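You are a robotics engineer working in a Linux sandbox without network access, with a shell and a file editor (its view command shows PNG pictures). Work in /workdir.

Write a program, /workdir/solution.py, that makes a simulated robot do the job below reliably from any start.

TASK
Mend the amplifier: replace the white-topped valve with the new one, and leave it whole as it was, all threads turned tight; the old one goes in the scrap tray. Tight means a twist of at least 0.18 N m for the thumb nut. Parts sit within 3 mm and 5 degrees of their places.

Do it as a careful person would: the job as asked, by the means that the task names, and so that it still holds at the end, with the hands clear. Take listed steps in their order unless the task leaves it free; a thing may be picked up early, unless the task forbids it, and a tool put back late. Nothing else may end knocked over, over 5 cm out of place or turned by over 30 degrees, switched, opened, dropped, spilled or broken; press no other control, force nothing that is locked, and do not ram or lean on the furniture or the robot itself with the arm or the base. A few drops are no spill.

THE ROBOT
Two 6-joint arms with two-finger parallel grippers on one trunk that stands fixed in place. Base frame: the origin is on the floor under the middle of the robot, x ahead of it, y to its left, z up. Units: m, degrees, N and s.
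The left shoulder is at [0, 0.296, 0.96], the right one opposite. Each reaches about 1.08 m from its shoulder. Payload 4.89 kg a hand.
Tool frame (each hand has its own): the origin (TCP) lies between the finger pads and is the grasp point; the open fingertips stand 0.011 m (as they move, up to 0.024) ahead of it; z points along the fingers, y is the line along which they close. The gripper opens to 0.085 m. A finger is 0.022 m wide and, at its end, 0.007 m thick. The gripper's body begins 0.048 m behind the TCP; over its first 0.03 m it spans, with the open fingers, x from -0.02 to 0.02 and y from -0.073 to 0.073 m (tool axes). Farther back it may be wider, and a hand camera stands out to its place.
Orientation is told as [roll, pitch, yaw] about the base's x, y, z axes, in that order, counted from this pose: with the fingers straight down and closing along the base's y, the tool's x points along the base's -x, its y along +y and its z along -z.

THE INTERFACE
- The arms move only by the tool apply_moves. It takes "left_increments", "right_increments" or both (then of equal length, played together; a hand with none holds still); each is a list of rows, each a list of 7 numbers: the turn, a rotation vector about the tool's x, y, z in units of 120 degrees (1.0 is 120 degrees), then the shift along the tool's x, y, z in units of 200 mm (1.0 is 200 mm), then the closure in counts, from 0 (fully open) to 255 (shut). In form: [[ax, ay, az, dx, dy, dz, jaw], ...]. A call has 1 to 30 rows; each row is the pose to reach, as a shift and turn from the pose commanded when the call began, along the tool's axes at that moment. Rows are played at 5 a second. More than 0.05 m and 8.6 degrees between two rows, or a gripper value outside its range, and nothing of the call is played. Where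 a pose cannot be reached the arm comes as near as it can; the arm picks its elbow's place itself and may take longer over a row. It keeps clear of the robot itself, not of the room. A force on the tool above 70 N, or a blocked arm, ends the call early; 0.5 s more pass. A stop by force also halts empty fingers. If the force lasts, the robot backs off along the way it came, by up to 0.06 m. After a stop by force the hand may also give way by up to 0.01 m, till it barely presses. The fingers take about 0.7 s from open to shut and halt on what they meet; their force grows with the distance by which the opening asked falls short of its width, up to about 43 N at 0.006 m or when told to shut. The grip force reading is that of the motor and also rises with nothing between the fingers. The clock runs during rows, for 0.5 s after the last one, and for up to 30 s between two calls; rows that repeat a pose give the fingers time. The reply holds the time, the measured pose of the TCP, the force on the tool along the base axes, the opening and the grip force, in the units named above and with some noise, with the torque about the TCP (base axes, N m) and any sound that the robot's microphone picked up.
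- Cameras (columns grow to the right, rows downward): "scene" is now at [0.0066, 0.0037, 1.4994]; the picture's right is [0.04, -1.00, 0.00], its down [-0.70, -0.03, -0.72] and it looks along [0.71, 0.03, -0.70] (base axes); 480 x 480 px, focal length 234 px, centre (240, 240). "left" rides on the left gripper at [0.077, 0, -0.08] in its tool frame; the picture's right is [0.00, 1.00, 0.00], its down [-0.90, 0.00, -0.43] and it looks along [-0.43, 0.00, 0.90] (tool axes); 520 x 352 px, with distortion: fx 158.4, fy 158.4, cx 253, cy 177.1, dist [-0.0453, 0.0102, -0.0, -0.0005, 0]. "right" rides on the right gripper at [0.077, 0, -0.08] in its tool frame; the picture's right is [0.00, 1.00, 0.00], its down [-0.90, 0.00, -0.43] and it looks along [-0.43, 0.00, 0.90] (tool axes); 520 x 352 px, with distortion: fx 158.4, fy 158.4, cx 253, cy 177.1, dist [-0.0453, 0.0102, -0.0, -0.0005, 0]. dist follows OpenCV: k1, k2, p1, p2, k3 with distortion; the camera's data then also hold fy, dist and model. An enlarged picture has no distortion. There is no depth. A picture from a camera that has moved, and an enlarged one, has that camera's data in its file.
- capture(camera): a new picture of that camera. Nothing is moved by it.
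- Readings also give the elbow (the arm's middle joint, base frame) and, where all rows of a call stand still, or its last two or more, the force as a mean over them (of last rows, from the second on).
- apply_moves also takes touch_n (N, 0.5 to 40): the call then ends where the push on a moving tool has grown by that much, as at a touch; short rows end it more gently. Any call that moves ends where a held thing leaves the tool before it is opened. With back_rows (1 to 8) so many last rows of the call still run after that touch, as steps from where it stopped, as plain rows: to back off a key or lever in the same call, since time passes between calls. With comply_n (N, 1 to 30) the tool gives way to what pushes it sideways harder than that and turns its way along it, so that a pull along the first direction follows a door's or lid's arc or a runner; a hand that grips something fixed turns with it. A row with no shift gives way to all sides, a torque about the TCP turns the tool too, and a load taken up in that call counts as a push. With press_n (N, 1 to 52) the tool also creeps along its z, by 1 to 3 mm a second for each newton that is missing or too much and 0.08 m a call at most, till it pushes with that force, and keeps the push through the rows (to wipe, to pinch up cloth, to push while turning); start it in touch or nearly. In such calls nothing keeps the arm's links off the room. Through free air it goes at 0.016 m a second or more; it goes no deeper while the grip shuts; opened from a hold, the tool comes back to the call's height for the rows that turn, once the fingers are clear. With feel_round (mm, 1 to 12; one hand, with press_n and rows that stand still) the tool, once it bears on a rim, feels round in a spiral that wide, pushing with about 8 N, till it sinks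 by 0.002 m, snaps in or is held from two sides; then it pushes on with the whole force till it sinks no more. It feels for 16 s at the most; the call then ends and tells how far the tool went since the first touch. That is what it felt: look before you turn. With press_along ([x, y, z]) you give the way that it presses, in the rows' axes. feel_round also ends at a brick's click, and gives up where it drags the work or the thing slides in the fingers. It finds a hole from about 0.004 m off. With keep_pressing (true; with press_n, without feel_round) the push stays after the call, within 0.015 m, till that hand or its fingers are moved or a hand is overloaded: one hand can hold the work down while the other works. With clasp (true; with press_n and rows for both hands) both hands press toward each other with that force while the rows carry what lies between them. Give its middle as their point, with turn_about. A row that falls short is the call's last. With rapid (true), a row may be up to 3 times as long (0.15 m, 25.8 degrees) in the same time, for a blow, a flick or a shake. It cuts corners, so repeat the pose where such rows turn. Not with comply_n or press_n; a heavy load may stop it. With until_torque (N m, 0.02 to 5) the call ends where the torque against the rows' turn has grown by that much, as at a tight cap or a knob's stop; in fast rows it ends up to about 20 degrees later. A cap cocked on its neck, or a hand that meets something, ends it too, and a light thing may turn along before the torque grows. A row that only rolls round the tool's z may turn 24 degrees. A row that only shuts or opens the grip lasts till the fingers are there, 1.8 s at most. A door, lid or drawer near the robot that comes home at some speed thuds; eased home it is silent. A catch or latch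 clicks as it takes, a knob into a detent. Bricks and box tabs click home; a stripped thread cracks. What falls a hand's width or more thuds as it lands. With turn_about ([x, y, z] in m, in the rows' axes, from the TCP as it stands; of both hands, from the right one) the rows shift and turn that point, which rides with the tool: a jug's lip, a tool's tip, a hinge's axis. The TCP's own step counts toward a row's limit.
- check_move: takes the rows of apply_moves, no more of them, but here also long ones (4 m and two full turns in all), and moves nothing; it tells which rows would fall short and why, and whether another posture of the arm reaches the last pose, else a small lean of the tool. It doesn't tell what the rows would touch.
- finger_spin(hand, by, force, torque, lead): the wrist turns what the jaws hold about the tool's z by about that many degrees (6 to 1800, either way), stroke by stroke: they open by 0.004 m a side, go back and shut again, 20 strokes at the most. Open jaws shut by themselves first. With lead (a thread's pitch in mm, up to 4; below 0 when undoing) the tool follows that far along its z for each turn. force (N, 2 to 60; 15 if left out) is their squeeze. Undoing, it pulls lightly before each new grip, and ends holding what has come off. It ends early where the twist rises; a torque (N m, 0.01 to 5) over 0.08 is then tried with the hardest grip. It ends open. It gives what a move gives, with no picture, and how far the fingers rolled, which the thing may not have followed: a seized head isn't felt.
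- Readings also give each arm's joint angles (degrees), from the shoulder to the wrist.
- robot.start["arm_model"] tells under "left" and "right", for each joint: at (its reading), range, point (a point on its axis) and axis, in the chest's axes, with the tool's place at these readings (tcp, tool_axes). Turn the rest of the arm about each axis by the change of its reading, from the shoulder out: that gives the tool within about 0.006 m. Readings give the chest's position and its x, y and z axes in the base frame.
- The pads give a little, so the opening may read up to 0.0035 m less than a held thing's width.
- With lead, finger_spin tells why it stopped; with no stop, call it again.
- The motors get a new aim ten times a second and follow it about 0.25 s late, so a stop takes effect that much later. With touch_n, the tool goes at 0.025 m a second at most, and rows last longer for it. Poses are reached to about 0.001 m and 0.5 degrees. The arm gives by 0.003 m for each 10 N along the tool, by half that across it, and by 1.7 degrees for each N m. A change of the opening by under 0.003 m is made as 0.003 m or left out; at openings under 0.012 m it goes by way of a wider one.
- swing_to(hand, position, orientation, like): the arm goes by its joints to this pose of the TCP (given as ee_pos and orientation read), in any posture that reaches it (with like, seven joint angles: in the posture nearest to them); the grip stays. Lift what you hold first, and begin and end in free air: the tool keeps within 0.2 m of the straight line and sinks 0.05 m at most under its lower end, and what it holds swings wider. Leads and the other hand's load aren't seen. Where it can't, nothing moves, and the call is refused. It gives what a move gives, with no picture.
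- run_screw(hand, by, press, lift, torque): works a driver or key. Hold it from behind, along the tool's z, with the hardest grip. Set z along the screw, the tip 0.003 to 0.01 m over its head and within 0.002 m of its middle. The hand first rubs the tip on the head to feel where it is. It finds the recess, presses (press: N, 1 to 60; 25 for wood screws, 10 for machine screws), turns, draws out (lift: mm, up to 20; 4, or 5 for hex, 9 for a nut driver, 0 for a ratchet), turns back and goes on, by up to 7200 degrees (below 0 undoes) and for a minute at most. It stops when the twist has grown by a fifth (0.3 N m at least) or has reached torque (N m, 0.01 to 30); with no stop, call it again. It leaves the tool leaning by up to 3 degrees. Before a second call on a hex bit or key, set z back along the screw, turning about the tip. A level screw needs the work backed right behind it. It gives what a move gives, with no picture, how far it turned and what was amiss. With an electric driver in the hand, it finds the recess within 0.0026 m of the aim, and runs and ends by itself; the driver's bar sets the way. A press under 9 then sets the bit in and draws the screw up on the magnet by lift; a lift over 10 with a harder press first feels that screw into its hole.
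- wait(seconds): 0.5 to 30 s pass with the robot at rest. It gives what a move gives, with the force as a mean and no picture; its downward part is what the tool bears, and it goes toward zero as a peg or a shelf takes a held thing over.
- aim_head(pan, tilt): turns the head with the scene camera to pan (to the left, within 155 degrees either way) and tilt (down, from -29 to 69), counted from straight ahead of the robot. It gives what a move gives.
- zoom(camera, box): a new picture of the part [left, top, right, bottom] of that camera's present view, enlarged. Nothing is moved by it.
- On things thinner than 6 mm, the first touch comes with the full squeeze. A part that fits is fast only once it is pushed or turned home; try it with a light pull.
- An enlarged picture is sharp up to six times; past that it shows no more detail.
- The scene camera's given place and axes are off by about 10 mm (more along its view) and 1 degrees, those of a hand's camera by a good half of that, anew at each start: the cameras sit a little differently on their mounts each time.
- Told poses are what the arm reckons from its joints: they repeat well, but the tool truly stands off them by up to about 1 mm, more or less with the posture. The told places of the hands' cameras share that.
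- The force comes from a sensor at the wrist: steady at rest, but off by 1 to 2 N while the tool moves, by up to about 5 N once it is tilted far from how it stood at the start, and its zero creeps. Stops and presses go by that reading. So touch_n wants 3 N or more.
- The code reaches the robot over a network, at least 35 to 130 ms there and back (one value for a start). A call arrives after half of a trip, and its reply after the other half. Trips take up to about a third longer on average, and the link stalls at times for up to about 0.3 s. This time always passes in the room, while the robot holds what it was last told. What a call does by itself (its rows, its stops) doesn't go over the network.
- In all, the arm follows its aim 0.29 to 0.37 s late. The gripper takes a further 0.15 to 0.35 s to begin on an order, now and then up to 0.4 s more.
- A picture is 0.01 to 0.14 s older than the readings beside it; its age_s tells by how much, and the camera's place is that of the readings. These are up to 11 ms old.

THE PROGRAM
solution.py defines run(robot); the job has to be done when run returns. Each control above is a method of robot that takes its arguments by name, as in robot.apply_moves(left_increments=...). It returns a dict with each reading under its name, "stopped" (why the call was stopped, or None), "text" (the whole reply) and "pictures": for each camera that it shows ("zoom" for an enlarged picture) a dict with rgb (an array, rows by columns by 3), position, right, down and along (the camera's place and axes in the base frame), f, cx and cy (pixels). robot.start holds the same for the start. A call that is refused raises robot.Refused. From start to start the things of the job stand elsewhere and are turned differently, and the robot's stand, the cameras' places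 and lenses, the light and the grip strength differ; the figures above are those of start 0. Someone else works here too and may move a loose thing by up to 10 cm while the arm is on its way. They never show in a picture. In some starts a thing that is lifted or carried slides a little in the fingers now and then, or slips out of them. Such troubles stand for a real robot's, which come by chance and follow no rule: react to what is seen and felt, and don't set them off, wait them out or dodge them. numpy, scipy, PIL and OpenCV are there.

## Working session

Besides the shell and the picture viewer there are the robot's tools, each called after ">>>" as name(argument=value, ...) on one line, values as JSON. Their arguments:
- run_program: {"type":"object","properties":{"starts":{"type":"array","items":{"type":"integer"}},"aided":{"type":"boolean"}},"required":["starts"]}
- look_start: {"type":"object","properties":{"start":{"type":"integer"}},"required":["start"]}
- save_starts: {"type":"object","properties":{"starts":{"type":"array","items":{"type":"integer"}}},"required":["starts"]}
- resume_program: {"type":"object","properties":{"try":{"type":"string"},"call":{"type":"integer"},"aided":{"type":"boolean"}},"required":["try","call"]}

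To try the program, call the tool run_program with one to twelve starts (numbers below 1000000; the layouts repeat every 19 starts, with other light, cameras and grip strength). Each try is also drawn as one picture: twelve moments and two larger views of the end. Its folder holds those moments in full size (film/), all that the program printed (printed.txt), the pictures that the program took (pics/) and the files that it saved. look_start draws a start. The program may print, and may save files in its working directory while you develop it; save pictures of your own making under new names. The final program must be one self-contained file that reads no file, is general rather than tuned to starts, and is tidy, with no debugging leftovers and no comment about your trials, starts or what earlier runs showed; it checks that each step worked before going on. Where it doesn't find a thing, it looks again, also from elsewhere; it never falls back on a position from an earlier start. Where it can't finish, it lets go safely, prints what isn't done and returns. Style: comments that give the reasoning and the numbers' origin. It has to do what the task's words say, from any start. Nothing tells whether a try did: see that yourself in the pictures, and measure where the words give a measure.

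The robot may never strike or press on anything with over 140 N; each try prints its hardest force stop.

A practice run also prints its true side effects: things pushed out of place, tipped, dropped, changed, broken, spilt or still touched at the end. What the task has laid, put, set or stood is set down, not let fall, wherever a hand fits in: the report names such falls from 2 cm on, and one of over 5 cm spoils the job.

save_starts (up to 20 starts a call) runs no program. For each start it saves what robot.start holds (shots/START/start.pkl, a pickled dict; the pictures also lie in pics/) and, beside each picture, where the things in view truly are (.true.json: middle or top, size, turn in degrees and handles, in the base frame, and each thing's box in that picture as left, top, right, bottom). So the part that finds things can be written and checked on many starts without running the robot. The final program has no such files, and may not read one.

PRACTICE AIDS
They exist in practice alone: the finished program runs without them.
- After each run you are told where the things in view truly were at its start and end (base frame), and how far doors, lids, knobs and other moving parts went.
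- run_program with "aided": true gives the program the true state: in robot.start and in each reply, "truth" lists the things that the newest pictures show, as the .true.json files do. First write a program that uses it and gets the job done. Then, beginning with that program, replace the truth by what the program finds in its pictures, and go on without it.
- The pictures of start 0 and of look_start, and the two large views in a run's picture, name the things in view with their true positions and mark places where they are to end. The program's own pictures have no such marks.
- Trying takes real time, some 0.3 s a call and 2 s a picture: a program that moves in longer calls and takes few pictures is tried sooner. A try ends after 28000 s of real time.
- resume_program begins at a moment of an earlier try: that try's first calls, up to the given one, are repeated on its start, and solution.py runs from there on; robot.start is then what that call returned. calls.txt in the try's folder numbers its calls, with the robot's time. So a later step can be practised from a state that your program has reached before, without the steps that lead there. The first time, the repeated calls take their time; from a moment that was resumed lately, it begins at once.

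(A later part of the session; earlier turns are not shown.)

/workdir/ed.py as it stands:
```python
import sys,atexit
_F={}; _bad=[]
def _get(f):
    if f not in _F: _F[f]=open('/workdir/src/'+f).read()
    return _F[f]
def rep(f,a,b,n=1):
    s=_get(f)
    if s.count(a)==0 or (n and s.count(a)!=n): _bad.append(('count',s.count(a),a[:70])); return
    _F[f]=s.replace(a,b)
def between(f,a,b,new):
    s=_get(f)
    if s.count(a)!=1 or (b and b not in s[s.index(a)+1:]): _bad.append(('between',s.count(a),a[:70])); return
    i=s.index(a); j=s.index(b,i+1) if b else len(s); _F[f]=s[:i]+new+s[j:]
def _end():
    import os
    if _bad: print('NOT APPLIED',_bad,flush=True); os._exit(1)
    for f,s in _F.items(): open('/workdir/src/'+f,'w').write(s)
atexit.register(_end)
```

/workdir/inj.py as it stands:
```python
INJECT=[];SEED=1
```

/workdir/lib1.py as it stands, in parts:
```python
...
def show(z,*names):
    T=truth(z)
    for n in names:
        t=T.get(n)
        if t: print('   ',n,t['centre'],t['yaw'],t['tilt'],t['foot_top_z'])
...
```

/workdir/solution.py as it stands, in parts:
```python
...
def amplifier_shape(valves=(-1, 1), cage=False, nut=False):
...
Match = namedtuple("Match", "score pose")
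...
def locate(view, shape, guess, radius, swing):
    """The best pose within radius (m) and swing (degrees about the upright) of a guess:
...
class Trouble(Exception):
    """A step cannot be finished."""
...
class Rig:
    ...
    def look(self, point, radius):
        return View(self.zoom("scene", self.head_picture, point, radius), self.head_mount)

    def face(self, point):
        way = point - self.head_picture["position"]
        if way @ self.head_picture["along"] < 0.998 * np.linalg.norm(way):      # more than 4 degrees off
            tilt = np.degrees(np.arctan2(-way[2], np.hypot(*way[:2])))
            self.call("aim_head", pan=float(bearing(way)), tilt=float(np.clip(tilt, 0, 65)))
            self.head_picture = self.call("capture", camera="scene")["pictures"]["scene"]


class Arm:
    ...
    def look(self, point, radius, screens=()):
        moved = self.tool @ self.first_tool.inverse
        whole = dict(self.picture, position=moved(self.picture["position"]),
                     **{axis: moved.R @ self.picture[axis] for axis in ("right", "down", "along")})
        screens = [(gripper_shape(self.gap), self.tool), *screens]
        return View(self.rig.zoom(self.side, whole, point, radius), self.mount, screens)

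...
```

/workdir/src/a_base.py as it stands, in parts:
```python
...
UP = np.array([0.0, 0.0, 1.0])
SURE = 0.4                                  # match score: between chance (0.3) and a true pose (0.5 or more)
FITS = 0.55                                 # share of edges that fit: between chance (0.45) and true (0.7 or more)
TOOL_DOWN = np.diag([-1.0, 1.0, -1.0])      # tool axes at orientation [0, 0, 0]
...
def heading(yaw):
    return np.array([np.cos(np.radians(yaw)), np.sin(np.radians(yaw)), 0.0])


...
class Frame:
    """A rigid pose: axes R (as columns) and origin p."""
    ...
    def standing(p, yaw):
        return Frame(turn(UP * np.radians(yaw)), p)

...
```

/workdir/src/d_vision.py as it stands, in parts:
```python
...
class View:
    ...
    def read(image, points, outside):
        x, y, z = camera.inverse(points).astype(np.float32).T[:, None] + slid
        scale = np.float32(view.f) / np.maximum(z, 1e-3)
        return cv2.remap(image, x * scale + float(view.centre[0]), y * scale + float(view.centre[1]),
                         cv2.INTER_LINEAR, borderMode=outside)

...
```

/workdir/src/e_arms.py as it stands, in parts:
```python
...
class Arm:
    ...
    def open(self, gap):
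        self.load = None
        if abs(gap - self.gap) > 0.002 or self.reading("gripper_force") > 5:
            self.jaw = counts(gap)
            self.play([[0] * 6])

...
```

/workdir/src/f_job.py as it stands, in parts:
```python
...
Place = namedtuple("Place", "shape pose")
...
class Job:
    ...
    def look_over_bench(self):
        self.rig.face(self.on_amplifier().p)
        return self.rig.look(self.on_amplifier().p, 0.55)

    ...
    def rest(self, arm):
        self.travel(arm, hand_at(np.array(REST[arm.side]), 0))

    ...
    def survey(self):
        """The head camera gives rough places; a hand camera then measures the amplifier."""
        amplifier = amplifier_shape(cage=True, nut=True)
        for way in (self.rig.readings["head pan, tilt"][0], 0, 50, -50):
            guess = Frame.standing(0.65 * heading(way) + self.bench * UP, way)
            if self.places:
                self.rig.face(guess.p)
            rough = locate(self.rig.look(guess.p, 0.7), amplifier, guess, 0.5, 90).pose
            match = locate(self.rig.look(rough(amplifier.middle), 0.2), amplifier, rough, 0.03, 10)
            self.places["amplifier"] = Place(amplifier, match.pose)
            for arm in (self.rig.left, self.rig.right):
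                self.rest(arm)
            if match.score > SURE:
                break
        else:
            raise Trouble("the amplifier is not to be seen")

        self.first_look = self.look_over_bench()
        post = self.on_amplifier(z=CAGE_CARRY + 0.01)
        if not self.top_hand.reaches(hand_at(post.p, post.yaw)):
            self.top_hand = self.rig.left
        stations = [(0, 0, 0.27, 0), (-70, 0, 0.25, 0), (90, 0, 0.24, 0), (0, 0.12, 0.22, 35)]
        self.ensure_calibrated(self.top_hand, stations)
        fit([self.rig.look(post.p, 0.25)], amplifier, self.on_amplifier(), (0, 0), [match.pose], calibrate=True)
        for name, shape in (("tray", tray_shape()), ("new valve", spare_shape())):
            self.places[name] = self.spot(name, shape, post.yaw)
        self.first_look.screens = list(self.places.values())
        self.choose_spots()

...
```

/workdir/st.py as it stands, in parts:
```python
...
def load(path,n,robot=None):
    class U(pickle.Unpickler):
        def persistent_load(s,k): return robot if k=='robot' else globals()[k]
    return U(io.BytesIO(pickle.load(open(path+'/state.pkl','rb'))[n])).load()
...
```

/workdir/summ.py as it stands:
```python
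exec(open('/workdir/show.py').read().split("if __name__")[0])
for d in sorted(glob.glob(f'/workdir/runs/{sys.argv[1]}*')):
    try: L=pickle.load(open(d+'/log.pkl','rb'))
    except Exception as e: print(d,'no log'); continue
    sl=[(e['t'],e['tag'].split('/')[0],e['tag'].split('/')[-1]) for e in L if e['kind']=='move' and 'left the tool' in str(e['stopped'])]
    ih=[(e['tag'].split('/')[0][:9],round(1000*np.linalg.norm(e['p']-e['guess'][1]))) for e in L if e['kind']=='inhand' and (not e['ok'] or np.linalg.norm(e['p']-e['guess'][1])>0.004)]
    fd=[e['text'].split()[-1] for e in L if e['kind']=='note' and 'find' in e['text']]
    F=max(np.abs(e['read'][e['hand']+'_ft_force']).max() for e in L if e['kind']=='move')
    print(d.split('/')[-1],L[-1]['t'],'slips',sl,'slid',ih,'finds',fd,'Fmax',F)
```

>>> run_program(starts=[198,199,200,201,202,203,204,205,206,207,208,213])

```text
start 198: the program ran to its end; ended at 426 s after 217 calls; force stops 0; side effects: none; picture: runs/064_start198/film.png
truly, at the start (base frame, m): guitar amplifier middle [0.691, -0.035, 0.926], turned -102.0 degrees; valve cage middle [0.67, -0.03, 0.948], turned -102.0 degrees; brown output valve middle [0.661, -0.073, 0.934], turned -102.0 degrees; new valve middle [0.692, 0.156, 0.904], turned -81.0 degrees; thumb nut middle [0.67, -0.03, 0.998], turned -102.0 degrees; white-topped valve middle [0.679, 0.012, 0.937], turned -102.0 degrees; scrap top [0.78, 0.294, 0.854], turned -96.0 degrees
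truly, at the end (base frame, m): guitar amplifier middle [0.691, -0.035, 0.926], turned -102.0 degrees; valve cage middle [0.671, -0.031, 0.948], turned -101.0 degrees; brown output valve middle [0.661, -0.073, 0.934], turned -102.0 degrees; new valve middle [0.679, 0.012, 0.937], turned -102.0 degrees; thumb nut middle [0.67, -0.031, 0.998], turned -146.0 degrees; white-topped valve middle [0.777, 0.295, 0.87], turned 74.0 degrees; scrap top [0.78, 0.294, 0.854], turned -96.0 degrees
truly, parts that move: tuner power key slides from 0 (shut) to 2 (open) mm: -0 at the start, -0 to -0 on the way, -0 at the end; d string tuning key turns from -3600 (shut) to 1080 (open) degrees: 0 at the start, 0 to 0 on the way, 0 at the end; a string tuning key turns from -3600 (shut) to 1080 (open) degrees: 0 at the start, 0 to 0 on the way, 0 at the end; low e string tuning key turns from -3600 (shut) to 1080 (open) degrees: 0 at the start, 0 to 0 on the way, 0 at the end
The amplifier is mended.
time 425.5

start 199: the program ran to its end; ended at 419 s after 216 calls; force stops 0; side effects: none; picture: runs/064_start199/film.png
truly, at the start (base frame, m): guitar amplifier middle [0.696, -0.061, 0.926], turned -73.0 degrees; valve cage middle [0.676, -0.067, 0.948], turned -73.0 degrees; brown output valve middle [0.689, -0.108, 0.934], turned -73.0 degrees; new valve middle [0.632, 0.154, 0.904], turned -106.0 degrees; thumb nut middle [0.676, -0.067, 0.998], turned -73.0 degrees; white-topped valve middle [0.664, -0.026, 0.937], turned -73.0 degrees; scrap top [0.728, 0.298, 0.854], turned -109.0 degrees
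truly, at the end (base frame, m): guitar amplifier middle [0.696, -0.061, 0.926], turned -73.0 degrees; valve cage middle [0.676, -0.067, 0.948], turned -73.0 degrees; brown output valve middle [0.689, -0.108, 0.934], turned -73.0 degrees; new valve middle [0.663, -0.026, 0.937], turned -73.0 degrees; thumb nut middle [0.676, -0.067, 0.998], turned -59.0 degrees; white-topped valve middle [0.723, 0.306, 0.87], turned 71.0 degrees; scrap top [0.728, 0.298, 0.854], turned -109.0 degrees
truly, parts that move: tuner power key slides from 0 (shut) to 2 (open) mm: -0 at the start, -0 to -0 on the way, -0 at the end; low e string tuning key turns from -3600 (shut) to 1080 (open) degrees: 0 at the start, 0 to 0 on the way, 0 at the end; a string tuning key turns from -3600 (shut) to 1080 (open) degrees: 0 at the start, 0 to 0 on the way, 0 at the end; d string tuning key turns from -3600 (shut) to 1080 (open) degrees: 0 at the start, 0 to 0 on the way, 0 at the end
The amplifier is mended.
time 418.9

start 200: the program ran to its end; ended at 430 s after 217 calls; force stops 0; side effects: none; picture: runs/064_start200/film.png
truly, at the start (base frame, m): guitar amplifier middle [0.661, -0.138, 0.926], turned -99.0 degrees; valve cage middle [0.64, -0.134, 0.948], turned -99.0 degrees; brown output valve middle [0.633, -0.177, 0.934], turned -99.0 degrees; new valve middle [0.608, 0.08, 0.904], turned -100.0 degrees; thumb nut middle [0.64, -0.134, 0.998], turned -99.0 degrees; white-topped valve middle [0.647, -0.092, 0.937], turned -99.0 degrees; scrap top [0.671, 0.234, 0.854], turned -96.0 degrees
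truly, at the end (base frame, m): guitar amplifier middle [0.661, -0.138, 0.926], turned -99.0 degrees; valve cage middle [0.64, -0.134, 0.948], turned -99.0 degrees; brown output valve middle [0.633, -0.177, 0.934], turned -99.0 degrees; new valve middle [0.646, -0.092, 0.937], turned -99.0 degrees; thumb nut middle [0.64, -0.134, 0.998], turned -109.0 degrees; white-topped valve middle [0.67, 0.235, 0.87], turned 72.0 degrees; scrap top [0.671, 0.234, 0.854], turned -96.0 degrees
truly, parts that move: tuner power key slides from 0 (shut) to 2 (open) mm: -0 at the start, -0 to -0 on the way, -0 at the end; a string tuning key turns from -3600 (shut) to 1080 (open) degrees: 0 at the start, 0 to 0 on the way, 0 at the end; d string tuning key turns from -3600 (shut) to 1080 (open) degrees: 0 at the start, 0 to 0 on the way, 0 at the end
The amplifier is mended.
time 430.4

start 201: the program ran to its end; ended at 456 s after 227 calls; force stops 0; side effects: none; picture: runs/064_start201/film.png
truly, at the start (base frame, m): guitar amplifier middle [0.736, -0.122, 0.926], turned -99.0 degrees; valve cage middle [0.715, -0.118, 0.948], turned -99.0 degrees; brown output valve middle [0.709, -0.161, 0.934], turned -99.0 degrees; new valve middle [0.828, 0.114, 0.904], turned -64.0 degrees; thumb nut middle [0.715, -0.118, 0.998], turned -99.0 degrees; white-topped valve middle [0.722, -0.076, 0.937], turned -99.0 degrees; scrap top [0.821, 0.272, 0.854], turned -57.0 degrees
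truly, at the end (base frame, m): guitar amplifier middle [0.736, -0.121, 0.926], turned -99.0 degrees; valve cage middle [0.715, -0.118, 0.948], turned -99.0 degrees; brown output valve middle [0.708, -0.161, 0.934], turned -99.0 degrees; new valve middle [0.721, -0.076, 0.937], turned -99.0 degrees; thumb nut middle [0.715, -0.118, 0.998], turned -117.0 degrees; white-topped valve middle [0.825, 0.275, 0.87], turned 121.0 degrees; scrap top [0.821, 0.272, 0.854], turned -57.0 degrees
truly, parts that move: tuner power key slides from 0 (shut) to 2 (open) mm: -0 at the start, -0 to -0 on the way, -0 at the end; low e string tuning key turns from -3600 (shut) to 1080 (open) degrees: 0 at the start, 0 to 0 on the way, 0 at the end; a string tuning key turns from -3600 (shut) to 1080 (open) degrees: 0 at the start, 0 to 0 on the way, 0 at the end; d string tuning key turns from -3600 (shut) to 1080 (open) degrees: 0 at the start, 0 to 0 on the way, 0 at the end
The amplifier is mended.
time 455.9

start 202: the program ran to its end; ended at 448 s after 238 calls; force stops 0; side effects: none; picture: runs/064_start202/film.png
truly, at the start (base frame, m): guitar amplifier middle [0.45, -0.125, 0.926], turned -89.0 degrees; valve cage middle [0.429, -0.125, 0.948], turned -89.0 degrees; brown output valve middle [0.43, -0.168, 0.934], turned -89.0 degrees; new valve middle [0.493, 0.102, 0.904], turned -116.0 degrees; thumb nut middle [0.429, -0.125, 0.998], turned -89.0 degrees; white-topped valve middle [0.428, -0.082, 0.937], turned -89.0 degrees; scrap top [0.5, 0.325, 0.854], turned -98.0 degrees; valve holder middle [0.493, 0.102, 0.861], turned -116.0 degrees
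truly, at the end (base frame, m): guitar amplifier middle [0.45, -0.125, 0.926], turned -89.0 degrees; valve cage middle [0.429, -0.125, 0.948], turned -89.0 degrees; brown output valve middle [0.43, -0.168, 0.934], turned -89.0 degrees; new valve middle [0.428, -0.082, 0.937], turned -89.0 degrees; thumb nut middle [0.429, -0.125, 0.998], turned 121.0 degrees; white-topped valve middle [0.5, 0.327, 0.87], turned -98.0 degrees; scrap top [0.5, 0.325, 0.854], turned -98.0 degrees; scrap tray middle [0.5, 0.325, 0.865], turned -98.0 degrees
truly, parts that move: tuner power key slides from 0 (shut) to 2 (open) mm: -0 at the start, -0 to -0 on the way, -0 at the end; a string tuning key turns from -3600 (shut) to 1080 (open) degrees: 0 at the start, 0 to 0 on the way, 0 at the end; d string tuning key turns from -3600 (shut) to 1080 (open) degrees: 0 at the start, 0 to 0 on the way, 0 at the end
The amplifier is mended.
time 447.8

start 203: the program ran to its end; ended at 454 s after 220 calls; force stops 0; side effects: none; picture: runs/064_start203/film.png
truly, at the start (base frame, m): guitar amplifier middle [0.551, -0.242, 0.926], turned -93.0 degrees; valve cage middle [0.53, -0.241, 0.948], turned -93.0 degrees; brown output valve middle [0.527, -0.284, 0.934], turned -93.0 degrees; new valve middle [0.601, 0.086, 0.904], turned -115.0 degrees; thumb nut middle [0.53, -0.241, 0.998], turned -93.0 degrees; white-topped valve middle [0.532, -0.198, 0.937], turned -93.0 degrees; scrap top [0.584, 0.251, 0.854], turned -76.0 degrees; valve holder middle [0.601, 0.086, 0.861], turned -115.0 degrees; scrap tray middle [0.584, 0.251, 0.865], turned -76.0 degrees; guitar pick middle [0.759, -0.325, 0.857], turned -70.0 degrees
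truly, at the end (base frame, m): guitar amplifier middle [0.551, -0.242, 0.926], turned -93.0 degrees; valve cage middle [0.53, -0.241, 0.948], turned -93.0 degrees; brown output valve middle [0.527, -0.284, 0.934], turned -93.0 degrees; new valve middle [0.532, -0.198, 0.937], turned -93.0 degrees; thumb nut middle [0.53, -0.241, 0.998], turned -117.0 degrees; white-topped valve middle [0.582, 0.254, 0.87], turned 103.0 degrees; scrap top [0.584, 0.251, 0.854], turned -76.0 degrees; scrap tray middle [0.584, 0.251, 0.865], turned -76.0 degrees
truly, parts that move: tuner power key slides from 0 (shut) to 2 (open) mm: -0 at the start, -0 to -0 on the way, -0 at the end; a string tuning key turns from -3600 (shut) to 1080 (open) degrees: 0 at the start, 0 to 0 on the way, 0 at the end; low e string tuning key turns from -3600 (shut) to 1080 (open) degrees: 0 at the start, 0 to 0 on the way, 0 at the end; d string tuning key turns from -3600 (shut) to 1080 (open) degrees: 0 at the start, 0 to 0 on the way, 0 at the end
The amplifier is mended.
time 454.1

start 204: the program ran to its end; ended at 447 s after 226 calls; force stops 0; side effects: none; picture: runs/064_start204/film.png
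truly, at the start (base frame, m): guitar amplifier middle [0.67, -0.139, 0.926], turned -105.0 degrees; valve cage middle [0.65, -0.134, 0.948], turned -105.0 degrees; brown output valve middle [0.639, -0.175, 0.934], turned -105.0 degrees; new valve middle [0.7, 0.148, 0.904], turned -67.0 degrees; thumb nut middle [0.65, -0.134, 0.998], turned -105.0 degrees; white-topped valve middle [0.661, -0.092, 0.937], turned -105.0 degrees; scrap top [0.702, 0.31, 0.854], turned -107.0 degrees
truly, at the end (base frame, m): guitar amplifier middle [0.671, -0.139, 0.926], turned -105.0 degrees; valve cage middle [0.651, -0.134, 0.948], turned -105.0 degrees; brown output valve middle [0.639, -0.175, 0.934], turned -105.0 degrees; new valve middle [0.661, -0.092, 0.937], turned -105.0 degrees; thumb nut middle [0.65, -0.134, 0.998], turned -133.0 degrees; white-topped valve middle [0.703, 0.312, 0.87], turned 72.0 degrees; scrap top [0.702, 0.31, 0.854], turned -107.0 degrees
truly, parts that move: tuner power key slides from 0 (shut) to 2 (open) mm: -0 at the start, -0 to -0 on the way, -0 at the end; low e string tuning key turns from -3600 (shut) to 1080 (open) degrees: 0 at the start, 0 to 0 on the way, 0 at the end; a string tuning key turns from -3600 (shut) to 1080 (open) degrees: 0 at the start, 0 to 0 on the way, 0 at the end; d string tuning key turns from -3600 (shut) to 1080 (open) degrees: 0 at the start, 0 to 0 on the way, 0 at the end
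The amplifier is mended.
time 446.8

start 205: the program ran to its end; ended at 457 s after 219 calls; force stops 0; side effects: none; picture: runs/064_start205/film.png
truly, at the start (base frame, m): guitar amplifier middle [0.711, -0.137, 0.926], turned -103.0 degrees; valve cage middle [0.691, -0.133, 0.948], turned -103.0 degrees; brown output valve middle [0.681, -0.175, 0.934], turned -103.0 degrees; new valve middle [0.74, 0.084, 0.904], turned -89.0 degrees; thumb nut middle [0.691, -0.133, 0.998], turned -103.0 degrees; white-topped valve middle [0.7, -0.091, 0.937], turned -103.0 degrees; scrap top [0.698, 0.21, 0.854], turned -86.0 degrees
truly, at the end (base frame, m): guitar amplifier middle [0.711, -0.137, 0.926], turned -103.0 degrees; valve cage middle [0.691, -0.133, 0.948], turned -103.0 degrees; brown output valve middle [0.681, -0.175, 0.934], turned -103.0 degrees; new valve middle [0.7, -0.091, 0.937], turned -103.0 degrees; thumb nut middle [0.691, -0.133, 0.998], turned -109.0 degrees; white-topped valve middle [0.699, 0.209, 0.87], turned 103.0 degrees; scrap top [0.698, 0.21, 0.854], turned -86.0 degrees
truly, parts that move: tuner power key slides from 0 (shut) to 2 (open) mm: -0 at the start, -0 to -0 on the way, -0 at the end; low e string tuning key turns from -3600 (shut) to 1080 (open) degrees: 0 at the start, 0 to 0 on the way, 0 at the end; a string tuning key turns from -3600 (shut) to 1080 (open) degrees: 0 at the start, 0 to 0 on the way, 0 at the end; d string tuning key turns from -3600 (shut) to 1080 (open) degrees: 0 at the start, 0 to 0 on the way, 0 at the end
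The amplifier is mended.
time 456.8

start 206: the program ran to its end; ended at 452 s after 218 calls; force stops 0; side effects: none; picture: runs/064_start206/film.png
truly, at the start (base frame, m): guitar amplifier middle [0.726, -0.029, 0.926], turned -73.0 degrees; valve cage middle [0.706, -0.035, 0.948], turned -73.0 degrees; brown output valve middle [0.718, -0.076, 0.934], turned -73.0 degrees; new valve middle [0.767, 0.179, 0.904], turned -58.0 degrees; thumb nut middle [0.706, -0.035, 0.998], turned -73.0 degrees; white-topped valve middle [0.694, 0.006, 0.937], turned -73.0 degrees; scrap top [0.737, 0.405, 0.854], turned -108.0 degrees
truly, at the end (base frame, m): guitar amplifier middle [0.726, -0.029, 0.926], turned -73.0 degrees; valve cage middle [0.706, -0.035, 0.948], turned -73.0 degrees; brown output valve middle [0.718, -0.076, 0.934], turned -73.0 degrees; new valve middle [0.694, 0.006, 0.937], turned -73.0 degrees; thumb nut middle [0.706, -0.035, 0.998], turned -58.0 degrees; white-topped valve middle [0.737, 0.406, 0.87], turned 71.0 degrees; scrap top [0.737, 0.405, 0.854], turned -108.0 degrees
truly, parts that move: tuner power key slides from 0 (shut) to 2 (open) mm: -0 at the start, -0 to -0 on the way, -0 at the end; low e string tuning key turns from -3600 (shut) to 1080 (open) degrees: 0 at the start, 0 to 0 on the way, 0 at the end; a string tuning key turns from -3600 (shut) to 1080 (open) degrees: 0 at the start, 0 to 0 on the way, 0 at the end; d string tuning key turns from -3600 (shut) to 1080 (open) degrees: 0 at the start, 0 to 0 on the way, 0 at the end
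The amplifier is mended.
time 451.9

start 207: the program ran to its end; ended at 458 s after 239 calls; force stops 0; side effects: none; picture: runs/064_start207/film.png
truly, at the start (base frame, m): guitar amplifier middle [0.704, -0.223, 0.926], turned -98.0 degrees; valve cage middle [0.683, -0.22, 0.948], turned -98.0 degrees; brown output valve middle [0.677, -0.263, 0.934], turned -98.0 degrees; new valve middle [0.773, -0.027, 0.904], turned -111.0 degrees; thumb nut middle [0.683, -0.22, 0.998], turned -98.0 degrees; white-topped valve middle [0.689, -0.178, 0.937], turned -98.0 degrees; scrap top [0.669, 0.232, 0.854], turned -71.0 degrees; scrap tray middle [0.669, 0.232, 0.865], turned -71.0 degrees
truly, at the end (base frame, m): guitar amplifier middle [0.704, -0.223, 0.926], turned -98.0 degrees; valve cage middle [0.683, -0.219, 0.948], turned -98.0 degrees; brown output valve middle [0.677, -0.263, 0.934], turned -98.0 degrees; new valve middle [0.688, -0.177, 0.937], turned -98.0 degrees; thumb nut middle [0.683, -0.22, 0.998], turned 108.0 degrees; white-topped valve middle [0.665, 0.233, 0.87], turned 109.0 degrees; scrap top [0.669, 0.232, 0.854], turned -71.0 degrees
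truly, parts that move: tuner power key slides from 0 (shut) to 2 (open) mm: -0 at the start, -0 to -0 on the way, -0 at the end; low e string tuning key turns from -3600 (shut) to 1080 (open) degrees: 0 at the start, 0 to 0 on the way, 0 at the end; a string tuning key turns from -3600 (shut) to 1080 (open) degrees: 0 at the start, 0 to 0 on the way, 0 at the end; d string tuning key turns from -3600 (shut) to 1080 (open) degrees: 0 at the start, 0 to 0 on the way, 0 at the end
The amplifier is mended.
time 458.4

start 208: the program ran to its end; ended at 459 s after 228 calls; force stops 0; side effects: none; picture: runs/064_start208/film.png
truly, at the start (base frame, m): guitar amplifier middle [0.496, -0.204, 0.926], turned -75.0 degrees; valve cage middle [0.475, -0.209, 0.948], turned -75.0 degrees; brown output valve middle [0.486, -0.251, 0.934], turned -75.0 degrees; new valve middle [0.403, 0.058, 0.904], turned -82.0 degrees; thumb nut middle [0.475, -0.209, 0.998], turned -75.0 degrees; white-topped valve middle [0.464, -0.168, 0.937], turned -75.0 degrees; scrap top [0.546, 0.202, 0.854], turned -86.0 degrees; valve holder middle [0.403, 0.058, 0.861], turned -82.0 degrees; guitar pick middle [0.659, -0.325, 0.857], turned -70.0 degrees; guitar pick middle [0.689, -0.356, 0.857], turned -30.0 degrees; guitar tuner middle [0.7, -0.23, 0.865], turned -90.0 degrees; scrap tray middle [0.546, 0.202, 0.865], turned -86.0 degrees
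truly, at the end (base frame, m): guitar amplifier middle [0.496, -0.204, 0.926], turned -75.0 degrees; valve cage middle [0.476, -0.209, 0.948], turned -76.0 degrees; brown output valve middle [0.486, -0.251, 0.934], turned -75.0 degrees; new valve middle [0.464, -0.168, 0.937], turned -75.0 degrees; thumb nut middle [0.475, -0.209, 0.998], turned -121.0 degrees; white-topped valve middle [0.55, 0.203, 0.87], turned 93.0 degrees; scrap top [0.546, 0.202, 0.854], turned -86.0 degrees; scrap tray middle [0.546, 0.202, 0.865], turned -86.0 degrees
truly, parts that move: tuner power key slides from 0 (shut) to 2 (open) mm: -0 at the start, -0 to -0 on the way, -0 at the end; a string tuning key turns from -3600 (shut) to 1080 (open) degrees: 0 at the start, 0 to 0 on the way, 0 at the end; d string tuning key turns from -3600 (shut) to 1080 (open) degrees: 0 at the start, 0 to 0 on the way, 0 at the end; low e string tuning key turns from -3600 (shut) to 1080 (open) degrees: 0 at the start, 0 to 0 on the way, 0 at the end
The amplifier is mended.
time 459.3

start 213: the program ran to its end; ended at 418 s after 215 calls; force stops 0; side effects: none; picture: runs/064_start213/film.png
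truly, at the start (base frame, m): guitar amplifier middle [0.65, 0.373, 0.926], turned -49.0 degrees; valve cage middle [0.634, 0.359, 0.948], turned -49.0 degrees; brown output valve middle [0.663, 0.327, 0.934], turned -49.0 degrees; new valve middle [0.497, 0.485, 0.904], turned -47.0 degrees; thumb nut middle [0.634, 0.359, 0.998], turned -49.0 degrees; white-topped valve middle [0.606, 0.392, 0.937], turned -49.0 degrees; scrap top [0.283, 0.646, 0.854], turned -35.0 degrees; valve holder middle [0.497, 0.485, 0.861], turned -47.0 degrees
truly, at the end (base frame, m): guitar amplifier middle [0.65, 0.373, 0.926], turned -49.0 degrees; valve cage middle [0.634, 0.359, 0.948], turned -49.0 degrees; brown output valve middle [0.663, 0.327, 0.934], turned -49.0 degrees; new valve middle [0.606, 0.392, 0.937], turned -49.0 degrees; thumb nut middle [0.634, 0.359, 0.998], turned -71.0 degrees; white-topped valve middle [0.286, 0.643, 0.87], turned -35.0 degrees; scrap top [0.282, 0.647, 0.854], turned -35.0 degrees; valve holder middle [0.497, 0.485, 0.861], turned -47.0 degrees
truly, parts that move: a string tuning key turns from -3600 (shut) to 1080 (open) degrees: 0 at the start, 0 to 0 on the way, 0 at the end; d string tuning key turns from -3600 (shut) to 1080 (open) degrees: 0 at the start, 0 to 0 on the way, 0 at the end; tuner power key slides from 0 (shut) to 2 (open) mm: -0 at the start, -0 to -0 on the way, -0 at the end; low e string tuning key turns from -3600 (shut) to 1080 (open) degrees: 0 at the start, 0 to 0 on the way, 0 at the end
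The amplifier is mended.
time 418.1
```

```bash
cd /workdir && python3 summ.py 064 | cut -c1-170; cat > t35.py <<'E'
exec(open('/workdir/show.py').read().split("if __name__")[0])
import collections,os
R=collections.defaultdict(list)
for d in sorted(glob.glob('/workdir/runs/04[89]*')+glob.glob('/workdir/runs/05*')+glob.glob('/workdir/runs/06*')):
    if not os.path.exists(d+'/log.pkl'): continue
    for e in pickle.load(open(d+'/log.pkl','rb')):
        if e['kind'] in('locate','inhand') and e.get('radius')!='res':
            t=e['tag'].split('/'); key=(t[0][:13],'/'.join(x[:10] for x in t[1:][-3:]),e['kind'][:3],e.get('radius'))
            R[key].append((e['score'],d[-3:]))
for k in sorted(R,key=str):
    s=np.array([x[0] for x in R[k]])
    if len(s)>15 and 'find_' not in k[1]: print(*k,len(s),np.percentile(s,[0,2,10,50]).round(2),'low',(s<0.4).sum(),'near',((s>0.4)&(s<0.5)).sum())
E
python3 t35.py
```

```text
064_start198 425.5 slips [] slid [] finds [] Fmax 23.0
064_start199 418.9 slips [] slid [] finds [] Fmax 22.7
064_start200 430.4 slips [] slid [] finds [] Fmax 23.2
064_start201 455.9 slips [] slid [] finds [] Fmax 23.2
064_start202 447.8 slips [] slid [] finds ['find_nut'] Fmax 23.6
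064_start203 454.1 slips [] slid [] finds [] Fmax 23.8
064_start204 446.8 slips [] slid [] finds [] Fmax 22.7
064_start205 456.8 slips [] slid [] finds [] Fmax 24.1
064_start206 451.9 slips [] slid [] finds [] Fmax 23.8
064_start207 458.4 slips [] slid [] finds ['find_cage'] Fmax 23.8
064_start208 459.3 slips [] slid [] finds [] Fmax 23.1
064_start213 418.1 slips [] slid [] finds [] Fmax 22.6
fit_new_valve  inh None 259 [0.64 0.66 0.68 0.75] low 0 near 0
fit_new_valve pick/see loc 0.008 82 [0.57 0.6  0.65 0.69] low 0 near 0
fit_new_valve pick/watch/see loc 0.015 103 [0.6  0.61 0.65 0.69] low 0 near 0
fit_new_valve see loc 0.008 253 [0.59 0.6  0.61 0.65] low 0 near 0
put_cage_back pick/watch/see loc 0.015 109 [0.   0.22 0.53 0.83] low 9 near 1
put_cage_back pick_cage/pick/see loc 0.008 90 [0.3  0.34 0.63 0.71] low 4 near 1
put_cage_back seat_cage inh None 162 [0.03 0.34 0.44 0.5 ] low 4 near 81
put_cage_back seat_cage/watch/see loc 0.008 169 [0.54 0.55 0.57 0.61] low 0 near 0
put_nut_back pick/see loc 0.008 135 [0.   0.   0.55 0.71] low 12 near 1
put_nut_back pick/watch/see loc 0.015 155 [0.   0.   0.51 0.67] low 12 near 1
put_nut_back start_nut inh None 79 [0.65 0.67 0.73 0.76] low 0 near 0
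scrap_old_val ensure_cal/calibrate loc 0.018 231 [0.51 0.53 0.55 0.69] low 0 near 0
scrap_old_val ensure_cal/calibrate loc 0.05 539 [0.28 0.34 0.4  0.66] low 50 near 132
scrap_old_val lay_in_tra/watch/see loc 0.015 99 [0.64 0.64 0.78 0.85] low 0 near 0
scrap_old_val pick/see loc 0.008 82 [0.65 0.65 0.66 0.69] low 0 near 0
scrap_old_val pick/watch/see loc 0.015 82 [0.66 0.66 0.67 0.71] low 0 near 0
scrap_old_val see loc 0.008 82 [0.61 0.62 0.64 0.69] low 0 near 0
survey  loc 0.03 87 [0.3  0.53 0.6  0.69] low 1 near 1
survey  loc 0.5 87 [0.34 0.43 0.47 0.55] low 1 near 18
survey ensure_cal/calibrate loc 0.018 258 [0.5  0.55 0.72 0.76] low 0 near 1
survey ensure_cal/calibrate loc 0.05 602 [0.17 0.27 0.35 0.59] low 102 near 103
survey spot loc 0.015 173 [0.43 0.62 0.65 0.73] low 0 near 1
survey spot loc 0.55 172 [0.4  0.42 0.44 0.64] low 0 near 79
take_off_cage pick/watch/see loc 0.015 90 [0.56 0.56 0.73 0.78] low 0 near 0
take_off_cage pick_cage/pick/see loc 0.008 88 [0.4  0.49 0.55 0.73] low 0 near 3
take_off_nut  loc 0.008 86 [0.6  0.62 0.65 0.76] low 0 near 0
```

```bash
cd /workdir && cat > t36.py <<'E'
exec(open('/workdir/show.py').read().split("if __name__")[0])
import os
for d in sorted(glob.glob('/workdir/runs/04[4-9]*')+glob.glob('/workdir/runs/05*')+glob.glob('/workdir/runs/06*')):
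    if not os.path.exists(d+'/log.pkl'): continue
    L=[e for e in pickle.load(open(d+'/log.pkl','rb')) if e['kind']=='locate' and e['tag'] in('survey','survey/spot')]
    if any(e['radius']<0.1 and e['score']<0.56 for e in L): print(d[-12:],[(e['tag'][-4:],round(e['score'],2),np.round(e['p'][:2],2).tolist()) for e in L if e['radius']<0.1])
E
python3 t36.py; grep -n "SURE" src/*.py | cut -c1-150 | head -20
```

```text
/044_start57 [('rvey', 0.55, [0.75, -0.17]), ('spot', 0.92, [0.78, 0.16]), ('spot', 0.69, [0.7, 0.02])]
/045_start52 [('rvey', 0.52, [0.64, -0.12]), ('spot', 0.85, [0.71, 0.3]), ('spot', 0.66, [0.7, 0.14])]
050_start131 [('rvey', 0.48, [0.73, -0.23]), ('spot', 0.95, [0.67, 0.23]), ('spot', 0.71, [0.77, -0.03])]
050_start136 [('rvey', 0.74, [0.69, -0.08]), ('spot', 0.88, [0.74, 0.26]), ('spot', 0.56, [0.67, 0.13])]
052_start151 [('rvey', 0.3, [0.8, -0.2]), ('rvey', 0.54, [0.47, -0.21]), ('spot', 0.87, [0.55, 0.2]), ('spot', 0.66, [0.4, 0.06])]
064_start208 [('rvey', 0.61, [0.49, -0.22]), ('spot', 0.86, [0.55, 0.2]), ('spot', 0.43, [0.38, -0.41]), ('spot', 0.64, [0.4, 0.06])]
src/a_base.py:25:SURE = 0.4                                  # match score: between chance (0.3) and a true pose (0.5 or more)
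src/b_shapes.py:13:        self.sure = SURE                    # the match score from which it counts as seen
src/f_job.py:177:        return tool.inverse @ pose if judge(view, shape, pose) > SURE else None
src/f_job.py:274:            if match.score > SURE:
src/f_job.py:294:        swing, best = 90 if name == "tray" else 44, Match(SURE, None)
src/f_job.py:303:            if best.score > 0.55:           # among a whole bench's clutter, chance reaches a little over SURE
src/f_job.py:330:            if match.score > SURE:
src/f_job.py:336:            if min(judge(view, shape, pose) for view in views) > SURE:
src/f_job.py:467:            if match.score > SURE:
```

```bash
cd /workdir && cat > p1.py <<'E'
from ed import *
rep('a_base.py','''FITS = 0.55 ''','''CLEAR = 0.55                                # ends a search of the whole bench, where chance reaches a little over SURE
FITS = 0.55 ''')
rep('f_job.py','''            if best.score > 0.55:           # among a whole bench's clutter, chance reaches a little over SURE
                break
''','''            if best.score > CLEAR:
                break
            self.rest(self.top_hand)        # it may be hiding the thing
''')
between('f_job.py','        amplifier = amplifier_shape(cage=True, nut=True)\n','        self.first_look = self.look_over_bench()','''        amplifier, best = amplifier_shape(cage=True, nut=True), Match(SURE, None)
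        for k, way in enumerate((self.rig.readings["head pan, tilt"][0], 0, 50, -50)):
            guess = Frame.standing(0.65 * heading(way) + self.bench * UP, way)
            if k:
                self.rig.face(guess.p)
            rough = locate(self.rig.look(guess.p, 0.7), amplifier, guess, 0.5, 90).pose
            match = locate(self.rig.look(rough(amplifier.middle), 0.2), amplifier, rough, 0.03, 10)
            best = max(best, match, key=lambda entry: entry.score)
            for arm in (self.rig.left, self.rig.right):
                self.rest(arm)
            if best.score > CLEAR:
                break
        if not best.pose:
            raise Trouble("the amplifier is not to be seen")
        self.places["amplifier"] = Place(amplifier, best.pose)

''')
rep('f_job.py','(0, 0), [match.pose], calibrate=True)','(0, 0), [best.pose], calibrate=True)')
E
python3 p1.py && python3 build.py && awk 'length>120' solution.py | wc -l && python3 build.py inj.py dev.py
```

```text
1931 lines
unused [] []
0
2036 lines
```

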